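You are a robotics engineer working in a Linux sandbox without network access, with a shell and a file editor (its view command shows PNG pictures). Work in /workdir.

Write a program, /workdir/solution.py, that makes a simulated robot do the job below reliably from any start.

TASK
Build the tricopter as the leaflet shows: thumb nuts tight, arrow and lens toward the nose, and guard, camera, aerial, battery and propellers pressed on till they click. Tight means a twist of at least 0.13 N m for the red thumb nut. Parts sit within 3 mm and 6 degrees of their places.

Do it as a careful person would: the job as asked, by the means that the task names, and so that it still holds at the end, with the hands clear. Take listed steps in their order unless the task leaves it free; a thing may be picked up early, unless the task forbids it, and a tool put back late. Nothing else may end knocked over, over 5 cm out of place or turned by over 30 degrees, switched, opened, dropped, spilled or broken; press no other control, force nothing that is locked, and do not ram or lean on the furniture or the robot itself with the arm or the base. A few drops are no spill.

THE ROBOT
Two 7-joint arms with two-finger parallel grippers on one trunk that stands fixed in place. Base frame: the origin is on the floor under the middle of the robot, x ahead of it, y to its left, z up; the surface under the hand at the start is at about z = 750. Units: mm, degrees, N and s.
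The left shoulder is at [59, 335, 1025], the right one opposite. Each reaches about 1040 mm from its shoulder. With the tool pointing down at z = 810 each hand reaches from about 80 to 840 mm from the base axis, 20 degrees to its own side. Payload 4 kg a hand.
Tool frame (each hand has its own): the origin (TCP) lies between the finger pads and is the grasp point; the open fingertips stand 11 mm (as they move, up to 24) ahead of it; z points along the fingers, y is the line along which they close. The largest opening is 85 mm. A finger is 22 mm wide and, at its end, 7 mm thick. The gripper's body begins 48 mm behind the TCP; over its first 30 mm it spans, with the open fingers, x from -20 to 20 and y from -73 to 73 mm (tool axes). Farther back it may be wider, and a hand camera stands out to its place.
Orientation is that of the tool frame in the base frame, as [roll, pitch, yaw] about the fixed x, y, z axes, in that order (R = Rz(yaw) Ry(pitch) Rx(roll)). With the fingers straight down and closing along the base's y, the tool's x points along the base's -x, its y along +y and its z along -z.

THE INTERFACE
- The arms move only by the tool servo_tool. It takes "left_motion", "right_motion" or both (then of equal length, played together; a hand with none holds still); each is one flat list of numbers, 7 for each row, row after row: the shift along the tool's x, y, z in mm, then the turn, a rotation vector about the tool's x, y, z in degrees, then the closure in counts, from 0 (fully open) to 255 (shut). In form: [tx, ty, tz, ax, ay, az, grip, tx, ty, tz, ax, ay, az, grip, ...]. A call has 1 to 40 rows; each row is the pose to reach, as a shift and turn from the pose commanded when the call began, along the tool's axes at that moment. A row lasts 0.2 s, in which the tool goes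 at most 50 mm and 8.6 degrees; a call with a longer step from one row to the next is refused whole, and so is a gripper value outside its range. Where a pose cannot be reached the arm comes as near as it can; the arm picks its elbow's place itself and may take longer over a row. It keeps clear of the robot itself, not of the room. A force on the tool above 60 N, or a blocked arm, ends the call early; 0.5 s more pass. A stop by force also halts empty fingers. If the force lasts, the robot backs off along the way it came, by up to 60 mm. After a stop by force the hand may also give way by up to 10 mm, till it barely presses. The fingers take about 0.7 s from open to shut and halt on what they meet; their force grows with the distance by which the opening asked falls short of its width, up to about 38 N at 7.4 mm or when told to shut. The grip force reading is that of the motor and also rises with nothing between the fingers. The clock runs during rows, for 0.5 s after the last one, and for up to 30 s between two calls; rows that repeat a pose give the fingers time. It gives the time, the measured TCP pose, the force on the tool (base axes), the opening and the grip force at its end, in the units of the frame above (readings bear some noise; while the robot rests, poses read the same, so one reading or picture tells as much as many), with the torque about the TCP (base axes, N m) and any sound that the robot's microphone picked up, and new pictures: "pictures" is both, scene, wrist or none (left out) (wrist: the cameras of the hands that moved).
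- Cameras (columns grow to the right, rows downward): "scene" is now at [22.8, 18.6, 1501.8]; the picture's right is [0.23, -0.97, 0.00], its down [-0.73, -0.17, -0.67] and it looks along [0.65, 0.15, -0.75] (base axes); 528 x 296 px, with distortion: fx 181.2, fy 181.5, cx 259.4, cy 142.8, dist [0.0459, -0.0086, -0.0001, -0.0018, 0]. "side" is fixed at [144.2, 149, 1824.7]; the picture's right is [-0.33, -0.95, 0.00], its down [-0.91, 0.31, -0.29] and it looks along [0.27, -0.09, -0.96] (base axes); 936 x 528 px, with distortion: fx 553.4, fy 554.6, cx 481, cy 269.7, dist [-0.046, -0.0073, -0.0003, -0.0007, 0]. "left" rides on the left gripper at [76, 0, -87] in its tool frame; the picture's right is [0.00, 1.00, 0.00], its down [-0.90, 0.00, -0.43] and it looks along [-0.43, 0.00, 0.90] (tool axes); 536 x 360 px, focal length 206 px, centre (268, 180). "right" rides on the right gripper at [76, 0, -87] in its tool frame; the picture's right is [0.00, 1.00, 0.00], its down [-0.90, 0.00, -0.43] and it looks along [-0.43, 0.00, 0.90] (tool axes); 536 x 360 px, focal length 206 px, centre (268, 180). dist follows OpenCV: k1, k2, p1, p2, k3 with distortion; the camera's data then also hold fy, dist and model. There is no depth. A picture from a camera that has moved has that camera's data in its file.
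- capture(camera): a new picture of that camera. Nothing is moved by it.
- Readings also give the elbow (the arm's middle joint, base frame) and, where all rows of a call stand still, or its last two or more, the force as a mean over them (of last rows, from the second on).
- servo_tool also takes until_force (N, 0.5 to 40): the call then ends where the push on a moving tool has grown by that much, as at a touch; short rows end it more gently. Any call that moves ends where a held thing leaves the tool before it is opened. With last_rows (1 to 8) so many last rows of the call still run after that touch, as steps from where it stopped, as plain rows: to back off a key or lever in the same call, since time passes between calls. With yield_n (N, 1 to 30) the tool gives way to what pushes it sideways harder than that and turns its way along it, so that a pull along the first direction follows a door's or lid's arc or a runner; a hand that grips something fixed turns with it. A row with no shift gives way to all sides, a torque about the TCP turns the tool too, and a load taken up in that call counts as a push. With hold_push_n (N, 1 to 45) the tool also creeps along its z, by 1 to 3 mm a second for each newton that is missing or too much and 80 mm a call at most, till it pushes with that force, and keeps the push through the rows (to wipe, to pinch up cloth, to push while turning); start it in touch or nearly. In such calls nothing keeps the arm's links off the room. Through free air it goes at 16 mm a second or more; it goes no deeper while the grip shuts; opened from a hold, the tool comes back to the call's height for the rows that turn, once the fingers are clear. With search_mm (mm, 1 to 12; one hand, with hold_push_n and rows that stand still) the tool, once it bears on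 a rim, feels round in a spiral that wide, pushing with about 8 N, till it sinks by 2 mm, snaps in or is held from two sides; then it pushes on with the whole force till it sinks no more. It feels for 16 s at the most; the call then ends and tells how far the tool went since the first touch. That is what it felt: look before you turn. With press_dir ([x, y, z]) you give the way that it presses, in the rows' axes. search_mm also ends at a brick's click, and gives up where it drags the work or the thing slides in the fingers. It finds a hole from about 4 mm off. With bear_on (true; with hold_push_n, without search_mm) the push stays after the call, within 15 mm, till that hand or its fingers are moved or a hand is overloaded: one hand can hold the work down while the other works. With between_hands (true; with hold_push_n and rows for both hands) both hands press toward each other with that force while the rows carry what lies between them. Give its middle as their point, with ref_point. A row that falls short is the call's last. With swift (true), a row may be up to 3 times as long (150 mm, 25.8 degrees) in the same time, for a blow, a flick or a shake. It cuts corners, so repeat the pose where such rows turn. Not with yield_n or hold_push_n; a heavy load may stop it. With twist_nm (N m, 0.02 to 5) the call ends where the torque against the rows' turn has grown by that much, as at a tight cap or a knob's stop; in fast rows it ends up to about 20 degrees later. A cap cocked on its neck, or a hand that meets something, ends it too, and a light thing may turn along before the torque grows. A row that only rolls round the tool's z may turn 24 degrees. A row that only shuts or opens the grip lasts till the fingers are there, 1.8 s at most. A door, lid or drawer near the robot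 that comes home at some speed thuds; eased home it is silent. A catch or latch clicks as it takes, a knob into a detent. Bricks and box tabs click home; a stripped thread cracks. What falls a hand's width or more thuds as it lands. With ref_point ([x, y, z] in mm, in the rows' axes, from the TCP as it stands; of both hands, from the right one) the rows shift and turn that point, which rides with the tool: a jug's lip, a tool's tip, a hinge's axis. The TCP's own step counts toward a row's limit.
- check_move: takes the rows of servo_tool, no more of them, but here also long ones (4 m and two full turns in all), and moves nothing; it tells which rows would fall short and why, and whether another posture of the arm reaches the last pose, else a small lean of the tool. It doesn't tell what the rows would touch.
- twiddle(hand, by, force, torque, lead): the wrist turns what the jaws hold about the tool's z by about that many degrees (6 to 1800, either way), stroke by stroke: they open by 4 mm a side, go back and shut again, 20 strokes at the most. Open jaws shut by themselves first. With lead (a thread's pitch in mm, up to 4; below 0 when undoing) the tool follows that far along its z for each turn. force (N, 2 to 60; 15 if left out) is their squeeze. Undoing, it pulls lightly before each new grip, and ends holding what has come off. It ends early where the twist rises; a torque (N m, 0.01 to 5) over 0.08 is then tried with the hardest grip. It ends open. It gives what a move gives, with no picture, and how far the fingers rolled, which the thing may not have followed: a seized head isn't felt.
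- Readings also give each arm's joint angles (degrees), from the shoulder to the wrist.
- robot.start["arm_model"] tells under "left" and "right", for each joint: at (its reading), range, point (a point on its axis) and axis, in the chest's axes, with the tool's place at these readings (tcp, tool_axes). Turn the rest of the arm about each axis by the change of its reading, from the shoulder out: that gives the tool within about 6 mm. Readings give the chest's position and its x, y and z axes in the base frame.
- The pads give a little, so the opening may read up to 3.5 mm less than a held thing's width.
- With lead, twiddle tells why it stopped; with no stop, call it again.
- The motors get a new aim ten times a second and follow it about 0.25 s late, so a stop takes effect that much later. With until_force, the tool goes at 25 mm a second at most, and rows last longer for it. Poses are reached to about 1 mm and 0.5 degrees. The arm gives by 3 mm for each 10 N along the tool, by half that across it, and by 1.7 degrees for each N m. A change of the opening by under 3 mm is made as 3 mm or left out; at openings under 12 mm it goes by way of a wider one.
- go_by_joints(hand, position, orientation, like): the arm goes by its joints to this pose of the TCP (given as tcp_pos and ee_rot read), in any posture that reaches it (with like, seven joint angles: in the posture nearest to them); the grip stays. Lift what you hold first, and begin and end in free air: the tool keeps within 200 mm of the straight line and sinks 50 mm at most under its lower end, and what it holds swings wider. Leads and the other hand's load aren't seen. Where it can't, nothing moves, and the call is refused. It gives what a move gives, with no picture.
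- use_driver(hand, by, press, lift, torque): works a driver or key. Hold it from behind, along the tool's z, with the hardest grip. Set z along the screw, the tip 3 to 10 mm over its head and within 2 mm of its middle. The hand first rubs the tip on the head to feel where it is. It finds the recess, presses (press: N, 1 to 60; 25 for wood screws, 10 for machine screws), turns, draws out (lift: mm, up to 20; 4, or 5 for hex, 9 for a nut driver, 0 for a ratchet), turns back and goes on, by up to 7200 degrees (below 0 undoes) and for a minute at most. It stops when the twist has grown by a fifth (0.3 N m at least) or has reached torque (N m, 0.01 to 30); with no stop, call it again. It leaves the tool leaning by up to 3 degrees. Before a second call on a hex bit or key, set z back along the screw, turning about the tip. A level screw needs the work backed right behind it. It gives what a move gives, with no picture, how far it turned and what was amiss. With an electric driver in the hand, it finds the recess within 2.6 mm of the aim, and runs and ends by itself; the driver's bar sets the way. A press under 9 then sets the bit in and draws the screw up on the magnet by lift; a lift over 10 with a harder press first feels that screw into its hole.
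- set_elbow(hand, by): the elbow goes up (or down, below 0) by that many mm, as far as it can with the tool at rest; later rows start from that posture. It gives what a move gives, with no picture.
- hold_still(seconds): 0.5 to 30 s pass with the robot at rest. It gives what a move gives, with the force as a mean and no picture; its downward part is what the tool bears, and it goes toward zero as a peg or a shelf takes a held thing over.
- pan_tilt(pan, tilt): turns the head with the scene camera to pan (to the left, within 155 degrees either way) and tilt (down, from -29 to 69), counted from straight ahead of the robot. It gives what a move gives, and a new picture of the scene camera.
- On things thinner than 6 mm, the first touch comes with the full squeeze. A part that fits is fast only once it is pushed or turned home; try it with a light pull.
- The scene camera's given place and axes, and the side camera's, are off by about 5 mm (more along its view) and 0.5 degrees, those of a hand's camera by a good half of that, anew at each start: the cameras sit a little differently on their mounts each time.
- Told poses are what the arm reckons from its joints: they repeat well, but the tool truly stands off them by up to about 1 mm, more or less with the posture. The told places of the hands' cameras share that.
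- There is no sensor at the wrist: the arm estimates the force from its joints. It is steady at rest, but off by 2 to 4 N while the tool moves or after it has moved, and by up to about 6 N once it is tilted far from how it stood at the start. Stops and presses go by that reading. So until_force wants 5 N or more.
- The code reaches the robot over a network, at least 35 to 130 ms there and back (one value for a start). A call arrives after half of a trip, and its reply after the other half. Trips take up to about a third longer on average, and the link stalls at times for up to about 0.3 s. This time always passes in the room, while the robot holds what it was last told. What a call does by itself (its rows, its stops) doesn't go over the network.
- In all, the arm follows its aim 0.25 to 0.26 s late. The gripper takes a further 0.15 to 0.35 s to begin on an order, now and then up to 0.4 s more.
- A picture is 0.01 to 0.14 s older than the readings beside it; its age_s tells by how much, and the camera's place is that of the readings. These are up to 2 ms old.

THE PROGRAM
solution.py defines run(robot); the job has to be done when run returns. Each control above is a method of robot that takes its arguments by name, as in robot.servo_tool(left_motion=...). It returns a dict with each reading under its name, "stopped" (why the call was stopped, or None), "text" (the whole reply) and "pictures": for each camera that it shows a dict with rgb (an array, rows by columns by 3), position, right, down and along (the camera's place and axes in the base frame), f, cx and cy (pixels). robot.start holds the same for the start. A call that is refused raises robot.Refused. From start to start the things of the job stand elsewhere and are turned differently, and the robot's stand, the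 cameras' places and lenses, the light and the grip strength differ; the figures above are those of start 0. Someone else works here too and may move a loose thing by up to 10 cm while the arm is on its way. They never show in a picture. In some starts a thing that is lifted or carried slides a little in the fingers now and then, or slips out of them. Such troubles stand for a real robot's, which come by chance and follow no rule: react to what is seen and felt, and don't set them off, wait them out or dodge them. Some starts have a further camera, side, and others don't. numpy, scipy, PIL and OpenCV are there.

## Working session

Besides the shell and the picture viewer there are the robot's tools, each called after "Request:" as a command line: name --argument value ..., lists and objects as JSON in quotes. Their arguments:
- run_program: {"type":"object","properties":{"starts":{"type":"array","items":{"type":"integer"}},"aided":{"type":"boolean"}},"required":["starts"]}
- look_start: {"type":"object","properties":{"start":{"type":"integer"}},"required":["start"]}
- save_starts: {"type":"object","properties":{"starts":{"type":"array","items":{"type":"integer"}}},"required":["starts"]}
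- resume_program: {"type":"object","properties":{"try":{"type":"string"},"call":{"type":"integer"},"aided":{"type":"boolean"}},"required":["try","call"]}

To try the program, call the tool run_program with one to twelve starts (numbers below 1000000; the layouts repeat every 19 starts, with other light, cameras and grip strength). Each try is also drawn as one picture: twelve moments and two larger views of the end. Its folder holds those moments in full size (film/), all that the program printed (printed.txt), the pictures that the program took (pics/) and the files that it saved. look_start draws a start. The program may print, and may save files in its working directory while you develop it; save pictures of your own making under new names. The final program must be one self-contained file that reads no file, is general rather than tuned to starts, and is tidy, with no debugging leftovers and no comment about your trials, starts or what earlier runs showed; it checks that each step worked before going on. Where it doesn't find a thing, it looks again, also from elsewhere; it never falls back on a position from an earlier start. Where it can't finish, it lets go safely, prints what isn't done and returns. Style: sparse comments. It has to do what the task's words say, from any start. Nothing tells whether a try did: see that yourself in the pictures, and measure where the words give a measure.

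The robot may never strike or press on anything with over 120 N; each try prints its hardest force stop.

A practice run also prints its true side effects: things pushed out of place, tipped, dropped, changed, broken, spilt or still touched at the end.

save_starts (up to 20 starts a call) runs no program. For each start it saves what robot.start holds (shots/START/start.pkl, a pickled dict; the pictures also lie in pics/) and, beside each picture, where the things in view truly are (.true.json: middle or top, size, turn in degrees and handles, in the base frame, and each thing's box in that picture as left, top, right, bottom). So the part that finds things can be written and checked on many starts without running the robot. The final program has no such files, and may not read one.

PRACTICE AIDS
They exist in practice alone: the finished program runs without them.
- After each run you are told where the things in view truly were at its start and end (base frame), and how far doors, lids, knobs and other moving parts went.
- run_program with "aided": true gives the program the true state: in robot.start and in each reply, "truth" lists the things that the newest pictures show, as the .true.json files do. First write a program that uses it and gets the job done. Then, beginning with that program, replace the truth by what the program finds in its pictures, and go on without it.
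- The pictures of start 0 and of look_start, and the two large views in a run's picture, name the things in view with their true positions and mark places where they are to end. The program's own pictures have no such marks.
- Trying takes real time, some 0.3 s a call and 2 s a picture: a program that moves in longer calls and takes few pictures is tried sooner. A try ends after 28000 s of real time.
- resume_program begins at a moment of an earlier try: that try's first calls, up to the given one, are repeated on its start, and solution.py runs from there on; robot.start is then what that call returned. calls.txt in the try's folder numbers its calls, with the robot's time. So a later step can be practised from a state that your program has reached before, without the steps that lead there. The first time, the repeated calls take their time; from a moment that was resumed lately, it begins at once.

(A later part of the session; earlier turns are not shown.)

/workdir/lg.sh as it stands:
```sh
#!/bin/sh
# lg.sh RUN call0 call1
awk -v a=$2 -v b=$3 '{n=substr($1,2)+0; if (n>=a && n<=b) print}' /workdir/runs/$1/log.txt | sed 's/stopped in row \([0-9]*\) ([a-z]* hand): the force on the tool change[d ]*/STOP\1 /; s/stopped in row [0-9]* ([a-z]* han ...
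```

View /tmp/a.png

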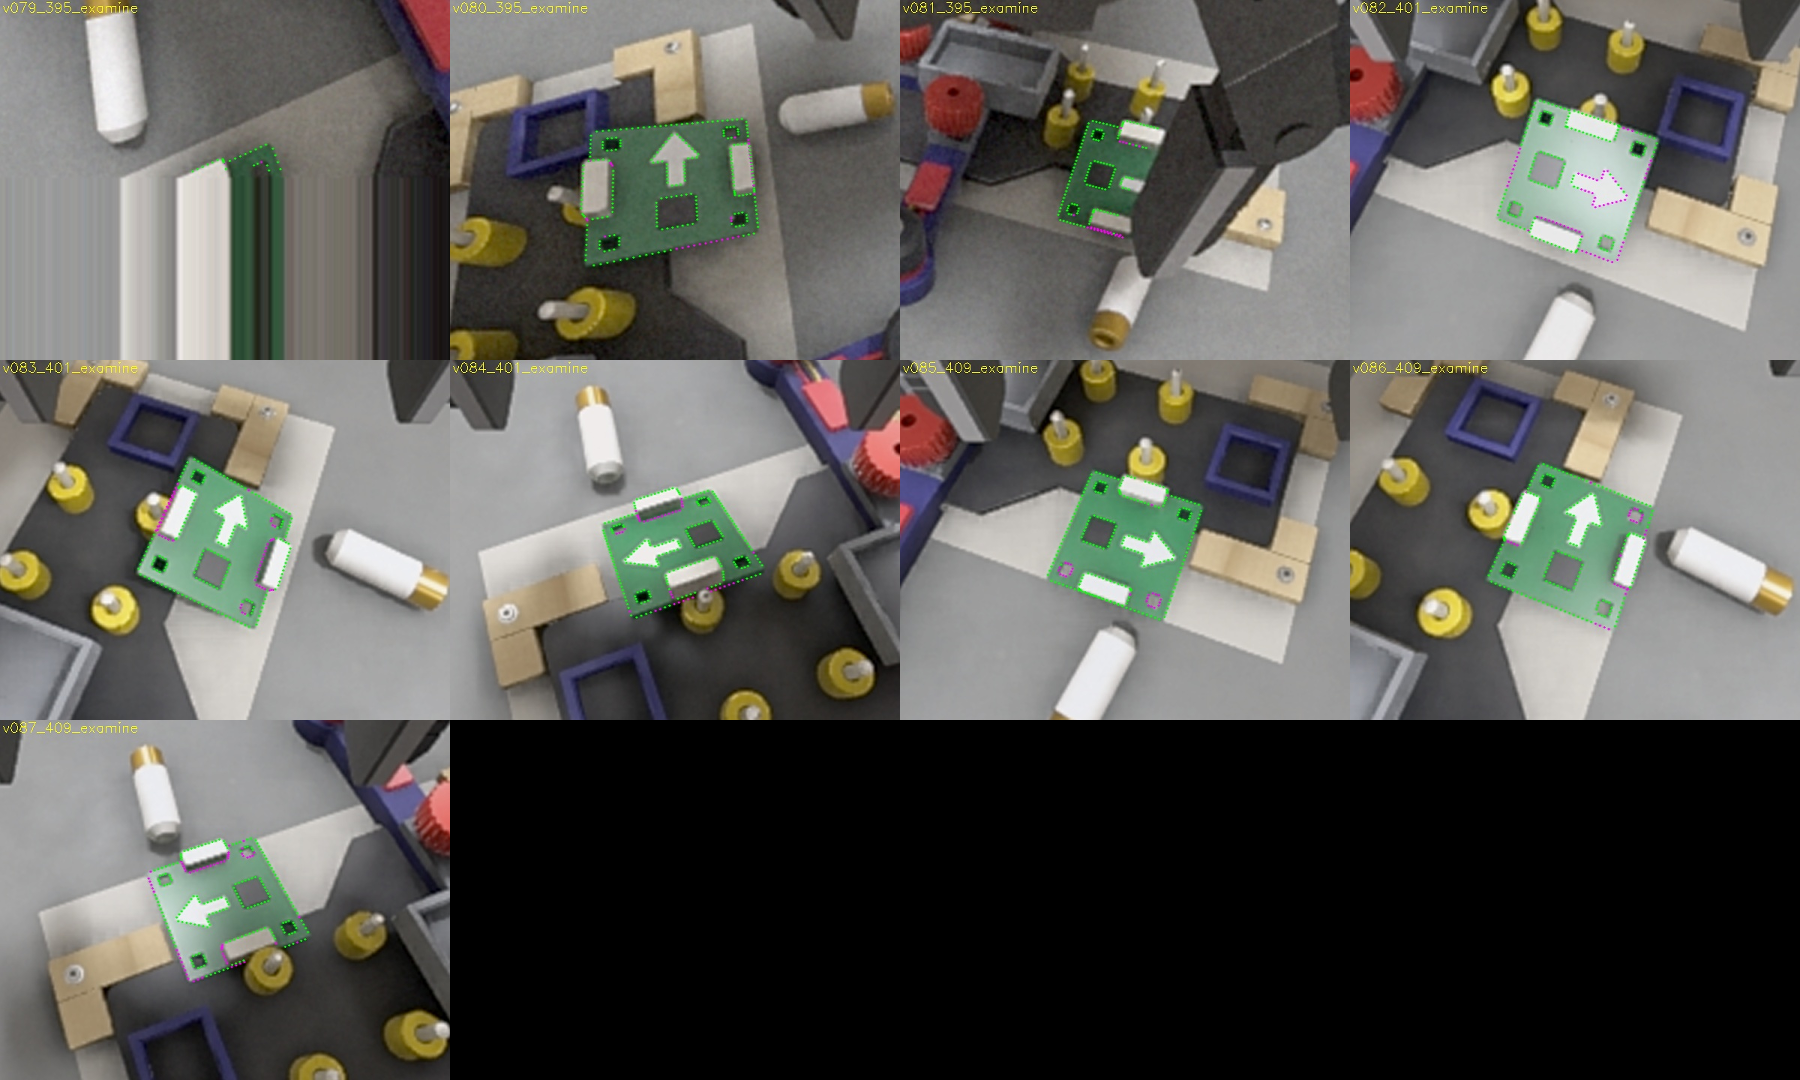

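```bash
cd /workdir && F='grep -v stock\|CHECKPOINT'; echo 45; ./lg.sh 021_start45 48 104 170 | $F; echo 41; ./lg.sh 021_start41 38 56 170 | $F; echo 37; ./lg.sh 021_start37 0 30 150
```

```text
45
[48 198s]  hold 0.68 270 [-0.22 -0.07 -0.43  0.03  0.93  0.12] free 0.84 [ 0.51 -0.19  2.76  0.58  2.84  0.06] op 16.0
[48 198s]  frame 0.98 83 [-0.37 -0.05 -0.2   0.01 -0.05  0.08] [0.31 0.44 0.37 0.28]
[48 198s]  off [ 0.99 -1.04 -1.49] [ 3.24  1.47 -0.25]
[49 200s]  hold 0.67 270 [-0.01 -0.01 -0.17  0.03  0.44  0.03] free 0.84 [ 0.62 -0.07  3.    0.61  2.21 -0.07] op 16.0
[49 200s]  frame 0.97 92 [-0.26  0.06 -0.09 -0.01 -0.02  0.03] [0.29 0.43 0.37 0.28]
[49 200s]  off [-0.11 -0.36 -0.05] [ 0.03  0.17 -0.22]
[51 206s]  insert right motor arm err [ 0.26 -0.04  8.96] [-1.2 -0.4  2.9] STOP14 
[52 206s]  hold 0.64 270 [ 0.06 -0.01 -0.03  0.01  0.26  0.  ] free 0.77 [ 0.72 -0.05  3.01  0.66  1.97 -0.14] op 16.0
[53 224s]  search err [-1.24  0.06  6.06] [-0.6  3.4  7.5]  went: [-1.8, 0.4, -2.8]
[54 226s]  on err [-1.34  0.06  6.26] [2.4 0.6 1.6] STOP6 
[55 228s]  hold 0.59 271 [-0.16  0.   -0.35  0.02  0.7   0.  ] free 0.8 [ 0.84 -0.03  4.66  0.88  3.47 -0.2 ] op 16.0
[55 228s]  SLID motor arm
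[55 228s]  frame 0.98 77 [ 0.16 -0.21  0.12  0.04 -0.05 -0.  ] [0.32 0.44 0.36 0.3 ]
[55 228s]  off [ 2.28 -0.08  0.73] [5.22 0.75 1.35]
[56 231s]  hold 0.82 269 [-0.01  0.    0.03  0.   -0.01 -0.  ] free 0.82 [-0.01  0.    0.1   0.02  0.02 -0.01] op 16.0
[56 231s]  frame 0.95 108 [-0.09  0.05  0.08  0.03 -0.05 -0.01] [0.27 0.46 0.35 0.27]
[56 231s]  off [ 0.05 -0.07 -0.36] [-0.11  0.05  0.03]
[58 236s]  insert right motor arm err [ 0.5  -0.86  9.68] [-1.   0.   2.2] STOP11 
[59 237s]  hold 0.74 268 [ 0.03 -0.03 -0.07  0.02  0.03  0.  ] free 0.75 [ 0.12 -0.05 -0.16  0.19  0.06 -0.03] op 16.0
[60 250s]  search err [-0.3   1.04  5.28] [0.9 0.6 1.8] SANK went: [-0.4, 1.8, -4.1]
[61 251s]  on err [-0.1   0.74  5.18] [ 0.2 -0.6  1.2] STOP6 
[62 254s] TROUBLE Trouble the right motor arm does not go on
[63 262s]  hold 0.67 268 [-0.11 -0.05 -0.41 -0.04  0.68  0.1 ] free 0.85 [ 0.46 -0.05  2.3  -0.11  2.29  0.12] op 16.0
[65 267s]  set down [ 0.37 -0.03  1.48] STOP11 by as much as was asked; the commanded pose now lies on the row's line, as far along as the tool got [-0.5  0.2  3.5]
[67 270s] relocate motor arm [0.85] 0.85 moved [0.77 0.49 0.41] -0.3 z 750.41
[82 320s] fetch motor arm left cost 1.5 tip [75.  0.  2.] at [595.69 350.49 750.13]
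[84 356s] relocate motor arm [0.86] 0.86 moved [0.12 0.35 0.25] 0.0 z 750.38
[87 361s]  shut: op 16.0 of 16.0 err [-0.67  0.94  0.  ] f [ 0.3 -1.2  1.8] 40.0
[87 361s]  taken 0.84 0.97 269 [ 0.21  0.14 -0.1   0.04  0.09  0.18]
[88 370s]  hold 0.74 271 [ 0.61  0.06  0.49  0.03 -1.15  0.03] free 0.82 [-0.05 -0.   -1.66  0.29 -2.64  0.02] op 16.0
[88 370s]  frame 0.95 64 [ 0.18  0.19 -0.13  0.01 -0.03  0.13] [0.41 0.52 0.38 0.35]
[88 370s]  off [-0.56  1.72  1.41] [-0.9  -0.25  0.03]
[89 372s]  hold 0.74 271 [ 0.15  0.01  0.02  0.02 -0.44  0.02] free 0.83 [-0.56 -0.03 -2.18  0.17 -1.89  0.02] op 16.0
[89 372s]  frame 0.98 69 [-0.17  0.13 -0.01  0.   -0.03  0.14] [0.32 0.46 0.36 0.34]
[89 372s]  off [0.48 0.16 0.25] [-0.53  0.25  0.2 ]
[91 377s]  insert right motor arm err [ 0.27 -0.33 10.91] [0.8 0.4 1.3] STOP12 
[92 378s]  hold 0.73 270 [ 0.04 -0.02 -0.15  0.02 -0.18  0.01] free 0.82 [-0.58 -0.05 -2.16  0.2  -1.47  0.  ] op 16.0
[93 395s]  search err [-1.93 -0.03  5.11] [ 5.4 -4.   8.1]  went: [-2.3, 0.5, -5.2]
[94 397s]  on err [-1.83 -0.03  5.21] [ 0.5 -0.2  1.8] STOP5 
[95 400s]  hold 0.65 268 [-0.52 -0.05 -0.72  0.08  1.13  0.09] free 0.84 [-0.14 -0.17  3.6   0.89  3.53  0.04] op 16.0
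[95 400s]  SLID motor arm
[95 400s]  frame 0.99 65 [-0.11  0.42  0.1   0.03 -0.02  0.01] [0.34 0.48 0.38 0.35]
[95 400s]  off [ 1.65 -1.86 -0.72] [5.06 2.02 0.38]
[96 402s]  hold 0.84 266 [-0.05  0.   -0.12  0.03 -0.08 -0.  ] free 0.84 [-0.07 -0.01 -0.25  0.13 -0.17 -0.02] op 16.0
[96 402s]  frame 0.98 73 [ 0.04  0.27  0.02  0.03 -0.03 -0.08] [0.35 0.49 0.37 0.35]
[96 402s]  off [-0.11 -0.01  0.1 ] [-0.05  0.14 -0.27]
[98 407s]  insert right motor arm err [ 0.47 -1.02  9.79] [ 0.  -0.5  2.8] STOP13 
[99 408s]  hold 0.76 266 [ 0.01 -0.   -0.03  0.03  0.02 -0.02] free 0.77 [ 0.09 -0.02  0.    0.23  0.09 -0.06] op 16.0
[100 418s]  search err [-2.93 -1.02  0.29] [ 0.7 -1.   2.6] SANK went: [-3.4, -0.4, -9.2]
[100 418s]  done right motor arm err [-2.93 -1.02  0.29] clicked False tight False
[102 422s]  seated 0.81 0.96 324 [ 0.68 -0.07  0.66 -0.15 -0.18 -2.12] [0.23 0.31 0.51]
[102 422s] fetch aerial left cost 5.6 tip [ 3.  0. 10.] at [439.69  67.76 756.64]
[103 428s] relocate aerial [0.93] 0.94 moved [0.76 0.75 0.1 ] 5.1 z 756.74
41
[39 169s] relocate propeller [0.86] 0.86 moved [-0.09  0.1   0.05] 0.1 z 750.04
[42 174s]  shut: op 0.0 of 12.8 err [-0.17 -0.35  0.37] f [-0.4  0.2  1. ] 31.6
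[44 178s] TROUBLE Lost missed the propeller
[49 200s]   lying (0.83, array([ 475., -104.,  756.]), 0) fallen (0.84, array([ 475., -104.,  755.]), 1) truth []
[49 200s] examine propeller 0.83 [-56.48 -62.74  -1.23] 8 0 
[49 200s] fetch motor arm left cost 3.3 tip [66.  0.  6.] at [465.27 284.39 750.4 ]
[52 232s] relocate motor arm [0.73] 0.73 moved [ 0.35 -0.14 -0.17] -0.1 z 750.23
[55 237s]  shut: op 16.0 of 16.0 err [0.17 0.21 0.29] f [-0.9 -2.   1.6] 39.3
[55 237s]  taken 0.63 0.98 171 [-0.15 -0.32 -0.03 -0.02 -0.07  0.41]
[56 244s]  hold 0.79 171 [-0.07 -0.32 -0.18 -0.04 -0.23 -0.2 ] free 0.8 [-0.07 -0.52 -0.03 -0.78 -0.45 -0.41] op 16.0
[56 244s]  frame 0.77 255 [-0.2   0.54  0.3   0.   -0.09  0.07] [0.14 0.11 0.23 0.11]
[56 244s]  off [0.95 1.42 1.69] [ 0.1  -0.05  0.31]
37
[9 33s] rough [-1.91 -0.38  2.62  0.03  0.22 -0.17]
[9 33s] rough [ 0.61 -1.16  5.05  0.17  0.21 -0.2 ]
[9 33s] TROUBLE Trouble the frame was not found
[24 86s] rough [-1.91 -0.39  2.61  0.02  0.23 -0.17]
[24 86s] rough [ 0.62 -1.16  5.07  0.16  0.19 -0.19]
[28 116s] fine [ 0.64 -0.83  5.36  0.28  0.11 -0.09] frame [501.36 -69.81 750.2    0.    -0.1    0.01]
[28 116s]    0.73 [ 0.06  0.05  0.1   0.    0.01 -0.02]
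[28 116s]    0.84 [-0.02 -0.02  0.36  0.01  0.   -0.05]
[28 116s]    0.93 [-0.02 -0.02  0.06 -0.01 -0.01  0.08]
```

```bash
cd /workdir && F='grep -v stock\|CHECKPOINT'; echo 8; ./lg.sh 021_start8 412 475 170 | $F; echo 44; ./lg.sh 021_start44 19 32 170 | $F;  ./lg.sh 021_start44 422 495 170 | $F; echo 43; ./lg.sh 021_start43 460 475 170 | $F; grep -h "left the tool" -B22 runs/021_*/replies.txt | grep "^==\|left the tool" | cut -c1-120
```

```text
8
[412 1005s]  press 25 went [ 0.5  0.3 -1.9] [2.7 0.6 2.5] STOP12 heard: snap True
[412 1005s]  done guard err [-1.23 -0.05  0.43] clicked True tight False
[414 1009s] fetch aerial right cost 5.1 tip [-3.  0. 20.] at [467.87 -87.88 756.64]
[415 1017s] relocate aerial [0.0, 0.0, 0.0, 0.0] 0.0 moved [0. 0. 0.] 0.0 z 756.64
[415 1017s] TROUBLE Lost the aerial is not where it was
[419 1038s]   lying (0.89, array([387., -15., 756.]), 90) fallen (0.9, array([386., -15., 755.]), 87) truth []
[419 1038s] examine aerial 0.89 [-63.22  68.34  -0.89] -127 90 
[419 1038s] fetch aerial right cost 0.3 tip [-3.  0. 26.] at [404.65 -19.55 755.75]
[421 1063s] relocate aerial [0.93] 0.95 moved [ 1.11 -0.41  0.03] 0.3 z 755.78
[424 1068s]  shut: op 12.9 of 13.2 err [-0.68  0.21  0.16] f [ 1.6 -0.9  0.3] 35.7
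[424 1068s]  taken 0.93 0.65 46 [-0.13  0.02 -0.01  0.   -0.   -0.05]
[425 1074s]  hold 0.98 46 [-0.05  0.02 -0.02  0.    0.03 -0.07] free 0.97 [ 0.09  0.07 -0.06 -0.    0.48 -0.21] op 12.9
[427 1078s]  set down [-0.41  0.15 -0.59] None [ 1.1 -0.6  4.4]
[429 1081s] relocate aerial [0.89] 0.9 moved [ 0.41  0.71 -0.14] 14.9 z 756.46
[429 1081s] fetch aerial left cost 4.6 tip [ 3.  0. 22.] at [ 591.1  -162.29  756.46]
[432 1096s] relocate aerial [0.93] 0.93 moved [ 0.05 -1.18 -0.1 ] -163.8 z 756.37
[435 1101s]  shut: op 12.9 of 13.2 err [-0.21  0.01 -0.22] f [ 0.3 -2.4  1.1] 35.8
[435 1101s]  taken 0.82 1.0 56 [-0.38  0.02  0.   -0.    0.02 -0.01]
[437 1110s]  hold 0.7 56 [-0.02  0.01 -0.07 -0.    0.03 -0.01] free 0.71 [ 0.69  0.07 -1.17 -0.1   0.18 -0.1 ] op 12.9
[439 1114s]  set down [ 0.43 -0.84 -0.02] None [-0.5 -1.5  2.7]
[441 1118s] relocate aerial [0.67, 0.67, 0.14, 0.14] 0.67 moved [ 0.43 -0.89  0.02] -0.0 z 750.02
[441 1118s] fetch aerial left cost 0.2 tip [ 0.  0. 23.] at [485.43 -85.89 750.02]
[442 1124s] relocate aerial [0.81] 0.84 moved [ 0.19  0.48 -0.02] 0.0 z 750.0
[445 1129s]  shut: op 12.9 of 13.2 err [ 0.18  0.2  -0.29] f [ 0.4 -2.   2.9] 35.7
[445 1129s]  taken 0.9 0.59 56 [ 0.05 -0.17  0.01 -0.03  0.    0.  ]
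[446 1131s] TROUBLE Lost the aerial slipped
[450 1148s]   lying (0.9, array([501., -50., 757.]), 90) fallen (0.92, array([501., -50., 757.]), 90) truth []
[450 1148s] examine aerial 0.9 [-17.92 -66.92 -15.54] -90 90 
[450 1148s] fetch aerial left cost 4.7 tip [-3.  0. 10.] at [487.46 -62.49 756.62]
[452 1172s] relocate aerial [0.93] 0.99 moved [-0.32 -0.17 -0.07] -162.2 z 756.55
[455 1177s]  shut: op 12.9 of 13.2 err [-0.05  0.46 -0.52] f [-0.4 -1.7  1.1] 36.1
[455 1177s]  taken 0.95 0.62 30 [ 0.06 -0.02  0.04 -0.    0.03  0.01]
[456 1180s] TROUBLE Lost the aerial slipped
[461 1202s]   lying (0.9, array([505., -66., 757.]), 90) fallen (0.93, array([505., -66., 757.]), 90) truth []
[461 1202s] examine aerial 0.9 [-12.16  -1.2  -28.02] -77 90 
[461 1202s] fetch aerial left cost 4.7 tip [-3.  0. 10.] at [500.28 -84.17 756.72]
[464 1231s] relocate aerial [0.93] 0.98 moved [-0.04 -0.26 -0.08] 8.1 z 756.64
[467 1236s]  shut: op 12.9 of 13.2 err [ 0.24 -0.5   1.18] f [-0.2 -0.4  0. ] 35.9
[467 1236s]  taken 0.92 0.76 32 [-0.05 -0.02 -0.01 -0.   -0.    0.01]
[469 1246s]  hold 0.98 31 [ 0.04 -0.04  0.02 -0.01  0.01  0.02] free 1.0 [ 0.57 -0.09 -0.55 -0.32  1.61  0.33] op 12.9
[471 1251s]  set down [-0.49  0.07  0.4 ] None [-1.  -1.3  5.7]
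[473 1254s] relocate aerial [0.69, 0.69] 0.96 moved [-0.56 -0.88  0.01] 0.2 z 750.01
[473 1254s] fetch aerial right cost 0.5 tip [ 0.  0. 23.] at [ 594.44 -145.88  750.01]
44
[19 82s] fine [ 2.2   2.45 -4.14  0.15  0.56 -0.2 ] frame [550.77 -19.35 750.23   0.02  -0.03  -0.  ]
[19 82s]    0.91 [ 0.01  0.04  0.31 -0.01  0.01  0.07]
[19 82s]    0.88 [-0.18 -0.1   0.11  0.02  0.02  0.02]
[19 82s]    0.71 [ 0.1  -0.01  0.22  0.    0.01 -0.01]
[19 82s] fetch motor arm left cost 1.3 tip [72.  0.  2.] at [614.33  69.74 750.32]
[20 114s] relocate motor arm [0.51, 0.51, 0.43] 0.71 moved [-0.19  0.03 -0.02] -0.1 z 750.3
[23 121s]  shut: op 16.0 of 16.0 err [-0.12  0.06 -0.47] f [ 0.7 -0.4 -0.1] 44.9
[23 121s]  taken 0.71 0.66 267 [-0.32 -0.41 -0.06 -0.05  0.01  0.16]
[24 125s] TROUBLE Lost the motor arm slipped
[28 147s]   lying (0.82, array([575.,  53., 769.]), 0) fallen (0.82, array([575.,  53., 769.]), 0) truth []
[28 147s] examine motor arm 0.82 [  5.92  32.25 -38.26] 2 0 
[28 147s] fetch motor arm left cost 1.5 tip [63.  0.  6.] at [509.63  53.05 750.35]
[29 169s] relocate motor arm [0.78] 0.78 moved [-0.01 -0.28 -0.1 ] 0.1 z 750.26
[32 174s]  shut: op 16.0 of 16.0 err [-0.57  0.13 -0.09] f [ 1.8 -0.3 -1.2] 44.5
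[32 174s]  taken 0.81 0.98 256 [ 0.01 -0.25 -0.19 -0.03  0.09 -0.12]
[422 1052s] relocate aerial [0.79] 0.85 moved [-0.07 -0.34 -0.06] 1.7 z 756.48
[425 1056s]  shut: op 12.8 of 13.2 err [-0.32 -0.03 -0.25] f [-1.8  1.5 -1.1] 45.2
[425 1056s]  taken 0.78 1.0 58 [-0.08  0.13  0.01  0.06  0.02  0.18]
[426 1059s] TROUBLE Lost the aerial slipped
[430 1079s]   lying (0.87, array([ 446., -115.,  756.]), 90) fallen (0.87, array([ 446., -115.,  757.]), 96) truth []
[430 1079s] examine aerial 0.87 [ 67.52   2.76 -24.75] -137 90 
[430 1079s] fetch aerial right cost 5.6 tip [ 3.  0. 22.] at [447.72 -96.68 756.47]
[431 1097s] relocate aerial [0.77] 0.85 moved [-0.01  0.39 -0.14] -2.9 z 756.33
[434 1102s]  shut: op 12.8 of 13.2 err [ 0.52 -0.19  1.01] f [-1.4  1.3  0.8] 45.0
[434 1102s]  taken 0.82 1.0 57 [-0.12  0.09  0.    0.02  0.03  0.07]
[436 1114s]  hold 0.8 57 [0.01 0.01 0.03 0.01 0.04 0.02] free 0.8 [ 0.16  0.05  0.36 -0.01  0.57 -0.01] op 12.8
[438 1118s]  set down [ 0.59 -0.81 -0.13] None [-2.6  0.1  2.2]
[440 1121s] relocate aerial [0.78] 0.78 moved [ 0.11  0.22 -0.03] -0.0 z 749.97
[440 1121s] fetch aerial right cost 0.3 tip [ 0.  0. 23.] at [475.11 105.22 749.97]
[441 1127s] relocate aerial [0.57, 0.6, 0.29, 0.51] 0.8 moved [ 0.28  0.04 -0.04] 1.8 z 749.94
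[444 1132s]  shut: op 12.8 of 13.2 err [0.22 0.22 0.47] f [-0.9  0.   1.9] 44.6
[444 1132s]  taken 0.96 0.47 55 [ 0.01 -0.02  0.01 -0.   -0.    0.  ]
[445 1137s]  hold 0.98 55 [-0.04 -0.04  0.03  0.   -0.09  0.  ] free 0.98 [-0.13 -0.06 -0.09  0.05 -0.48  0.  ] op 12.8
[445 1137s]  frame 0.8 342 [ 0.3  -0.13 -0.38 -0.03  0.01 -0.05] [0.18 0.12 0.27 0.13]
[445 1137s]  off [-0.47  0.04 -0.88] [ 0.09 -0.28 -0.04]
[447 1142s]  insert aerial err [-0.06 -0.6   2.54] [ 0.  -0.5  1.7] STOP12 
[448 1144s]  press 25 went [ 0.3  0.2 -1. ] [-0.8 -1.   1.9] STOP9 heard: snap True
[448 1144s]  done aerial err [ 0.24 -0.4   1.54] clicked True tight False
[454 1164s] examine camera 0.88 [-0.09 -0.38 -0.1 ] 0 0 
[454 1164s] fetch camera right cost 0.2 tip [0. 0. 9.] at [440.46 -71.84 749.87]
[455 1175s] relocate camera [0.88] 0.91 moved [-0.18  0.19  0.04] -0.7 z 749.92
[458 1180s]  shut: op 18.9 of 18.2 err [-0.54  0.35 -0.32] f [-0.9 -0.5  0.3] 44.9
[458 1180s]  taken 0.79 1.0 75 [ 0.11 -0.1   0.02 -0.02  0.04 -0.08]
[459 1185s]  hold 0.88 75 [ 0.14 -0.12  0.02 -0.03 -0.02 -0.07] free 0.93 [ 1.33 -0.11 -0.92 -0.38  1.89 -0.41] op 18.9
[459 1185s]  frame 0.94 51 [ 0.01 -0.33  0.12  0.01  0.04  0.17] [0.46 0.31 0.41 0.24]
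[459 1185s]  off [-0.41  0.73 -0.69] [0.03 0.08 0.15]
[460 1187s]  hold 0.89 75 [ 0.1  -0.08 -0.07 -0.02 -0.02 -0.05] free 0.94 [ 0.92 -0.05 -0.82 -0.19  1.13 -0.3 ] op 18.9
[460 1187s]  frame 0.92 47 [ 0.06 -0.12  0.14  0.    0.04  0.11] [0.49 0.36 0.4  0.26]
[460 1187s]  off [-0.14 -0.2   0.56] [0.04 0.06 0.21]
[462 1192s]  insert camera err [ 0.13 -0.3   1.89] [-0.8 -0.4  5.8]  
[463 1194s]  press 25 went [ 0.2 -0.3 -0.9] [-1.  -0.5  2. ] STOP9 heard: snap True
[463 1194s]  done camera err [ 0.33 -0.6   0.99] clicked True tight False
[465 1198s] fetch battery right cost 1.4 tip [-6.  0.  8.] at [729.   -21.99 750.12]
[466 1204s] relocate battery [0.92] 0.93 moved [-0.63  0.59  0.29] 0.3 z 750.4
[469 1209s]  shut: op 28.0 of 27.8 err [-0.4  -0.28  0.17] f [-0.6  0.6  0.3] 44.6
[469 1209s]  taken 0.86 1.0 117 [ 0.02 -0.07  0.01  0.   -0.01 -0.12]
[470 1215s]  hold 0.37 117 [-0.4   0.05 -0.38  0.    0.15  0.08] free 0.88 [-1.85 -0.02 10.54 -0.16 14.06 -0.07] op 28.0
[470 1215s]  SLID battery
[472 1220s]  set down [ 0.33 -0.73  0.39] STOP11 by as much as was asked; the commanded pose now lies on the row's line, as far along as the tool got [-0.1  0.1  2. ]
[474 1224s] relocate battery [0.96] 0.96 moved [-0.17 -0.75 -0.5 ] -0.0 z 749.5
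[474 1224s] fetch battery right cost 2.2 tip [-12.   0.  11.] at [414.83  64.25 749.5 ]
[475 1227s] relocate battery [0.96] 0.96 moved [ 0.25 -0.   -0.29] -0.4 z 749.21
[478 1232s]  shut: op 28.0 of 27.8 err [0.13 0.07 0.39] f [-0.6 -0.7  2.2] 44.8
[478 1232s]  taken 0.88 1.0 133 [-0.49  0.06 -0.08 -0.01 -0.1   0.11]
[479 1236s] TROUBLE Lost the battery slipped
[483 1256s]   lying (0.55, array([513.,  37., 760.]), 0) fallen (0.9, array([513.,  32., 765.]), 2) truth []
[483 1256s] examine battery 0.9 [-24.16  44.61 -50.43] 137 2 FALLEN
[483 1256s] fetch battery right cost 0.3 tip [3. 0. 9.] at [513.31  32.27 755.89]
[484 1280s] relocate battery [0.87] 0.87 moved [-0.3  -0.79  0.04] 0.1 z 755.93
[487 1285s]  shut: op 28.0 of 27.8 err [-0.1  -0.1   0.75] f [ 0.4 -1.1  1.3] 44.7
[487 1285s]  taken 0.8 1.0 155 [-0.04  0.12  0.12  0.1   0.08 -0.07]
[488 1289s]  hold 0.84 154 [-0.1   0.01  0.21  0.05  0.07 -0.11] free 0.85 [-0.42 -0.1   0.65  0.56 -0.11 -0.16] op 28.0
[490 1293s]  set down [ 0.59 -0.26  0.09] None [-1.1 -0.9  3.9]
[492 1297s] relocate battery [0.9] 0.9 moved [ 0.45  0.06 -0.25] 0.3 z 749.75
[492 1297s] fetch battery right cost 2.1 tip [-12.   0.  11.] at [465.45 115.06 749.75]
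[493 1300s] relocate battery [0.9] 0.9 moved [ 0.16 -0.12 -0.01] 0.4 z 749.74
43
[461 1208s] relocate camera [0.77] 0.77 moved [ 0.34 -0.01  0.11] 0.6 z 749.98
[464 1213s]  shut: op 18.9 of 18.2 err [ 0.24 -0.06 -0.08] f [ 0.1 -0.1  1.9] 44.6
[464 1213s]  taken 0.65 1.0 77 [-0.25 -0.14 -0.02 -0.03  0.   -0.08]
[465 1219s]  hold 0.61 77 [-0.08  0.01 -0.14  0.    0.01  0.01] free 0.79 [-1.43  0.2  -1.32  0.74 -7.32  0.9 ] op 18.9
[465 1219s]  SLID camera
[465 1219s]  frame 0.76 51 [-0.52 -0.07 -0.16  0.   -0.02  0.13] [0.57 0.32 0.43 0.27]
[465 1219s] TROUBLE Slid the camera slid in the fingers
[466 1225s]  hold 0.64 76 [-0.05 -0.02  0.05 -0.    0.01 -0.03] free 0.73 [ 1.81 -0.13  1.33 -0.52  9.63 -0.46] op 18.9
[468 1229s]  set down [ 0.11 -0.01  1.92] None [-0.3 -1.2  6.8]
[470 1233s] relocate camera [0.72] 0.8 moved [1.45 0.68 0.05] 1.6 z 750.05
[470 1233s] fetch camera left cost 1.0 tip [0. 0. 9.] at [661.45 225.68 750.05]
[471 1236s] relocate camera [0.72] 0.77 moved [-0.05 -0.26 -0.05] 0.3 z 749.99
[474 1241s]  shut: op 18.9 of 18.2 err [ 0.41 -0.13  0.1 ] f [1.6 0.3 1.6] 44.7
[474 1241s]  taken 0.74 1.0 78 [-0.01 -0.16  0.03 -0.04  0.02 -0.12]
[475 1246s]  hold 0.7 77 [ 0.06  0.   -0.08  0.   -0.03 -0.01] free 0.8 [-0.42  0.01 -1.81 -0.   -5.43  0.25] op 18.9
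[475 1246s]  frame 0.83 62 [-0.39 -0.09 -0.14  0.   -0.05  0.05] [0.56 0.31 0.41 0.26]
[475 1246s]  off [-0.69 -0.09 -0.52] [ 0.3   0.   -0.31]
== 390 servo_tool {'right_motion': 16, 'pictures': 'wrist'} 
stopped in row 10 (right hand): the held thing left the tool; the commanded pose is now the measured one
== 24 servo_tool {'left_motion': 25, 'pictures': 'none'} 
stopped in row 17 (left hand): the held thing left the tool; the commanded pose is now the measured one
== 426 servo_tool {'right_motion': 27, 'pictures': 'none'} 
stopped in row 10 (right hand): the held thing left the tool; the commanded pose is now the measured one
== 479 servo_tool {'right_motion': 27, 'pictures': 'wrist'} 
stopped in row 18 (right hand): the held thing left the tool; the commanded pose is now the measured one
== 446 servo_tool {'left_motion': 15, 'pictures': 'wrist'} 
stopped in row 7 (left hand): the held thing left the tool; the commanded pose is now the measured one
== 456 servo_tool {'left_motion': 28, 'pictures': 'none'} 
stopped in row 11 (left hand): the held thing left the tool; the commanded pose is now the measured one
```

```bash
cd /workdir; ls; wc -l src/*; cat build.sh; cat devopts.py
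```

```text
ba0.py
ba1.py
build.sh
cal0.pkl
cal0_left.npy
cal1.pkl
dev.py
devopts.py
ed.py
exp.py
exp_survey.py
found.pkl
fr.py
fr2.py
gr.py
gr2.py
hooks.py
jaws.pkl
lg.sh
lib0.py
ls_truth.py
mont.py
mount0.pkl
nuts.py
pics
pm.py
rp.sh
runs
shots
solution.py
src
src_v1
src_v2
src_v3
src_v4
start0
sv.pkl
t1.py
t10.py
t11.py
t12.py
t13.py
t14.py
t15.py
t16.py
t17.py
t18.py
t19.py
t2.py
t20.py
t21.py
t22.py
t23.py
t24.py
t25.py
t26.py
t3.py
t4.py
t5.py
t6.py
t7.py
t8.py
t9.py
tq.py
truth.txt
util.py
vm.py
    99 src/a_geom.py
   118 src/b_shape.py
   301 src/c_parts.py
   209 src/d_vision.py
   266 src/e_search.py
   176 src/f_hand.py
   248 src/g_plan.py
   177 src/h_bench.py
   526 src/i_job.py
  2120 total
#!/bin/sh
cd /workdir
if [ "$1" = final ]; then cat src/[a-z]_*.py | grep -v '#DEV$' > solution.py
elif [ "$1" = exp ]; then cat src/[a-z]_*.py exp.py hooks.py > solution.py
else cat src/[a-z]_*.py hooks.py > solution.py; fi
python -c "import ast;ast.parse(open('solution.py').read())" && wc -l solution.py
OPT=dict(until=99,dump=0,limit=7000)
```

```bash
cd /workdir; cat src/h_bench.py
```

```text
# ---------------------------------------------------------------- the bench

class Part:
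    def __init__(self, kind, T, score=1.0):
        self.kind, self.T, self.score, self.examined = kind, T, score, False
        self.seat, self.clicked, self.fast, self.fallen, self.cocked = None, False, False, False, False


class Bench:
    """What stands on the table, as far as the hands have seen it, and their ways over it."""

    def __init__(self, robot):
        self.robot, self.hands = robot, [Hand(robot, name) for name in ('left', 'right')]
        self.frame, self.leaflet, self.parts, self.surveys = None, None, [], 0
        self.unknown = np.zeros(MAP_SIZE, bool)

    def things(self, *without):
        fixed = [] if self.frame is None else [(FRAME.shape, self.frame, 1.0), (LEAFLET, self.leaflet, 1.0)]
        return fixed + [(part.kind.shape, part.T, 1.0) for part in self.parts if part not in without]

    def move_frame(self, T):
        for part in self.parts:
            if part.seat:
                part.T = T @ inv(self.frame) @ part.T
        self.frame = T

    def loose(self, kind=None):
        return [part for part in self.parts if not part.seat and kind in (None, part.kind)]

    def relief(self, *without, more=()):
        return Relief(self.things(*without) + list(more), self.unknown)

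    def travel(self, hand, goal, look=False):
        """Up, across and down to goal, with the other hand out of the way."""
        for other in self.hands:
            if other is not hand and not other.is_at(other.parking, 20, 10):
                self.park(other)
        self.cross(hand, goal, look)

    def park(self, hand):
        try:
            self.cross(hand, hand.parking)
        except Trouble:
            hand.rise(max(1, hand.parking[2, 3] - hand.T[2, 3]))
        hand.straighten()

    def cross(self, hand, goal, look=False):
        part, opening = hand.load, hand.opening
        points = np.r_[hand_points(round(opening)), hand_points(round(85 * (1 - hand.grip / 255)))]
        if part:
            points = np.r_[points, apply(hand.held, part_points(part.kind))]
        poses = route(hand, goal, points, self.relief(part), 25 if part else 40)
        arrived = hand.play(poses + [goal] * (1 + 3 * look), look)
        if part and not hand.has(opening):
            raise Lost(f'the {part.kind.name} slipped', part)
        if not arrived or not hand.is_at(goal, 6, 4):
            hand.misses += [] if hand.stopped else [goal]
            raise Trouble(f'the {hand.name} hand fell short on its way ({hand.stopped})')

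    def shoot(self, hand, T):
        hand.aim_fingers(85)
        self.travel(hand, T, look=True)
        return *hand.picture(), hand.T

    def vantage(self, hand, point, yaws, distance=160):
        """The easiest pose, with one of these yaws, from which the hand's camera has the point in plain sight."""
        relief, options = self.relief(), []
        for yaw, tilt in itertools.product(yaws, (0, -15, 15, -30, 30)):
            R = pointing(yaw, tilt)
            T = pose(point - R @ (MOUNT[:3, 3] + distance * unit([-0.36, 0, 1])), R)
            lack = max(0, relief.lack(apply(T, hand_points(85))))
            options.append((hand.strain(shifted(T, Z * lack)) + abs(tilt) / 20 + lack / 20, shifted(T, Z * lack)))
        return min(options, key=lambda option: option[0])

    def shots_around(self, hand, point):
        """Close shots of a point from up to three sides, one by one."""
        for yaw in (90, 0, -90):
            cost, T = self.vantage(hand, point, np.array([0, -20, 20]) + yaw * hand.side)
            if np.isfinite(cost):
                yield self.shoot(hand, T)

    def views_around(self, point):
        hand = min(self.hands, key=lambda hand: norm(point[:2] - hand.shoulder[:2] * [1, 0.3]))
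        return (hand.view() for _ in self.shots_around(hand, point))

    def survey(self):
        """Each hand's shots of its side of the table; later surveys add shots from other places."""
        places = [(590, y, 90) for y in (76, 226, 376)]
        if self.surveys:
            places += [(x, 120 + 180 * (self.surveys % 2), 0) for x in (400, 550, 700)]
        self.surveys += 1
        return {hand: [self.shoot(hand, pose((x, y * hand.side, 923), pointing(yaw * hand.side))) for x, y, yaw in places]
                for hand in self.hands}

    def set_up(self, shots):
        """Calibrate the hands' cameras, and find the frame and the leaflet."""
        for hand, own in shots.items():
            pictures = [self.robot.start['pictures'][hand.name]['rgb']] + [rgb for rgb, _, _ in own]
            hand.mount = inv(calibrate([View(rgb, MOUNT, own[0][1]) for rgb in pictures]).T) @ MOUNT
            LOG('rough', drift_of(hand.mount, MOUNT))  #DEV
        views = views_of(shots)
        fits = find(FRAME, views[::3] if self.surveys == 1 else views, 1, [], np.array([650, 0, TABLE]), 250)
        if not fits or fits[0].score < 0.4:
            raise Trouble('the frame was not found')
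        self.frame, self.leaflet = fits[0].T, find_leaflet(views, fits[0].T).T
        for hand in self.hands:
            hand.frame = self.frame
        for hand in self.hands[::-1]:
            close = list(self.shots_around(hand, apply(self.frame, (30, 0, 3))))
            hand.mount, hand.frame = calibrate_finely(close, hand.mount, self.frame)
            self.frame = hand.frame

    def take_stock(self):
        shots = self.survey()
        if self.frame is None:
            self.set_up(shots)
        views, middle, blocks = views_of(shots), np.array([600, 0, TABLE]), self.loose(BLOCK)
        self.parts = [part for part in self.parts if part.seat or part.fallen]
        for part in self.parts:
            part.examined = False
        for kind in KINDS:
            count = kind.count - sum(part.kind is kind for part in self.parts)
            if count:
                fits = find(kind, views, count, self.things(), middle, 560)
                LOG('stock', kind.name, [(round(f.score, 2), *f.T[:3, 3].round(), round(yaw_of(f.T))) for f in fits])  #DEV
                self.parts += [Part(kind, fit.T, fit.score) for fit in fits]
            if kind is BOARD:
                raised = [board.T for board in self.loose(BOARD) if board.T[2, 3] > TABLE + 5 and lean_of(board.T) < 9]
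                self.parts += blocks or [Part(BLOCK, flat(*T[:2, 3], TABLE, yaw_of(T))) for T in raised]
        self.unknown = clutter(views, self.things())

    def around(self, part):
        """All things but the part and what it stands on."""
        return self.things(part, *(self.loose(BLOCK) if part.kind is BOARD else ()))

    def examine(self, part, places, lost=False):
        """Look for the part from several sides, near where it was last seen; whether it was found."""
        spot = np.r_[apply(part.T, part.kind.anchor)[:2], TABLE + 5]
        views, others = list(self.views_around(spot)), self.around(part)
        best = lying = (find(part.kind, views, 1, others, spot, 130) or [Fit(part.T)])[0]
        if views and (lost or part.fallen or lying.score < 0.5):
            fallen = find_fallen(part.kind, views, others, part.T, places)
            best = fallen if fallen.score > max(0.4, lying.score + 0.08) else lying
            EXAMINED(self, part, views, others, lying, fallen)  #DEV
        LOG('examine', part.kind.name, round(best.score, 2), best.T[:3, 3] - part.T[:3, 3], round(wrap(yaw_of(best.T) - yaw_of(part.T))), round(lean_of(best.T)), 'FALLEN' * (best is not lying))  #DEV
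        for view in views:  #DEV
            SHOW('examine', view, [(part.kind.shape, best.T)], others)  #DEV
        found, part.fallen = best.score > 0.35, best is not lying
        part.examined = found and not (part.fallen and norm(best.T[:2, 3] - part.T[:2, 3]) > 60)
        if found:
            part.T, part.score = best.T, 1.0
        return found

    def relocate(self, part, view):
        """Find the part again in a close view."""
        kind, others = part.kind, self.around(part)
        spot = apply(part.T, kind.anchor)
        near = refine(kind.shape, part.T, [view], LYING, others)
        fits = [near]
        if near.score < 0.7:
            fits += fits_at(view, kind, spot, others)
        if max(fit.score for fit in fits) < 0.65:
            fits += find(kind, [view], 1, others, spot, 130)
        best = max(fits, key=lambda fit: fit.score + (0.2 if part.examined else 0.08) * (fit is near))
        LOG('relocate', kind.name, [round(f.score, 2) for f in fits], round(best.edges, 2), 'moved', best.T[:3, 3] - part.T[:3, 3], round(wrap(yaw_of(best.T) - yaw_of(part.T)), 1), 'z', round(best.T[2, 3], 2))  #DEV
        SHOW('pick', view, [(kind.shape, best.T)], others)  #DEV
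        stayed = alike(kind, part.T, best.T, 4, 8)
        if best.score < (0.25 if stayed else 0.45):
            raise Lost(f'the {kind.name} is not where it was', part)
        part.T, part.examined = best.T, part.examined and stayed
        return stayed


def views_of(shots):
    return [View(rgb, T @ hand.mount, lens, [(gripper(85), T, 2.0)]) for hand in shots for rgb, lens, T in shots[hand]]
```

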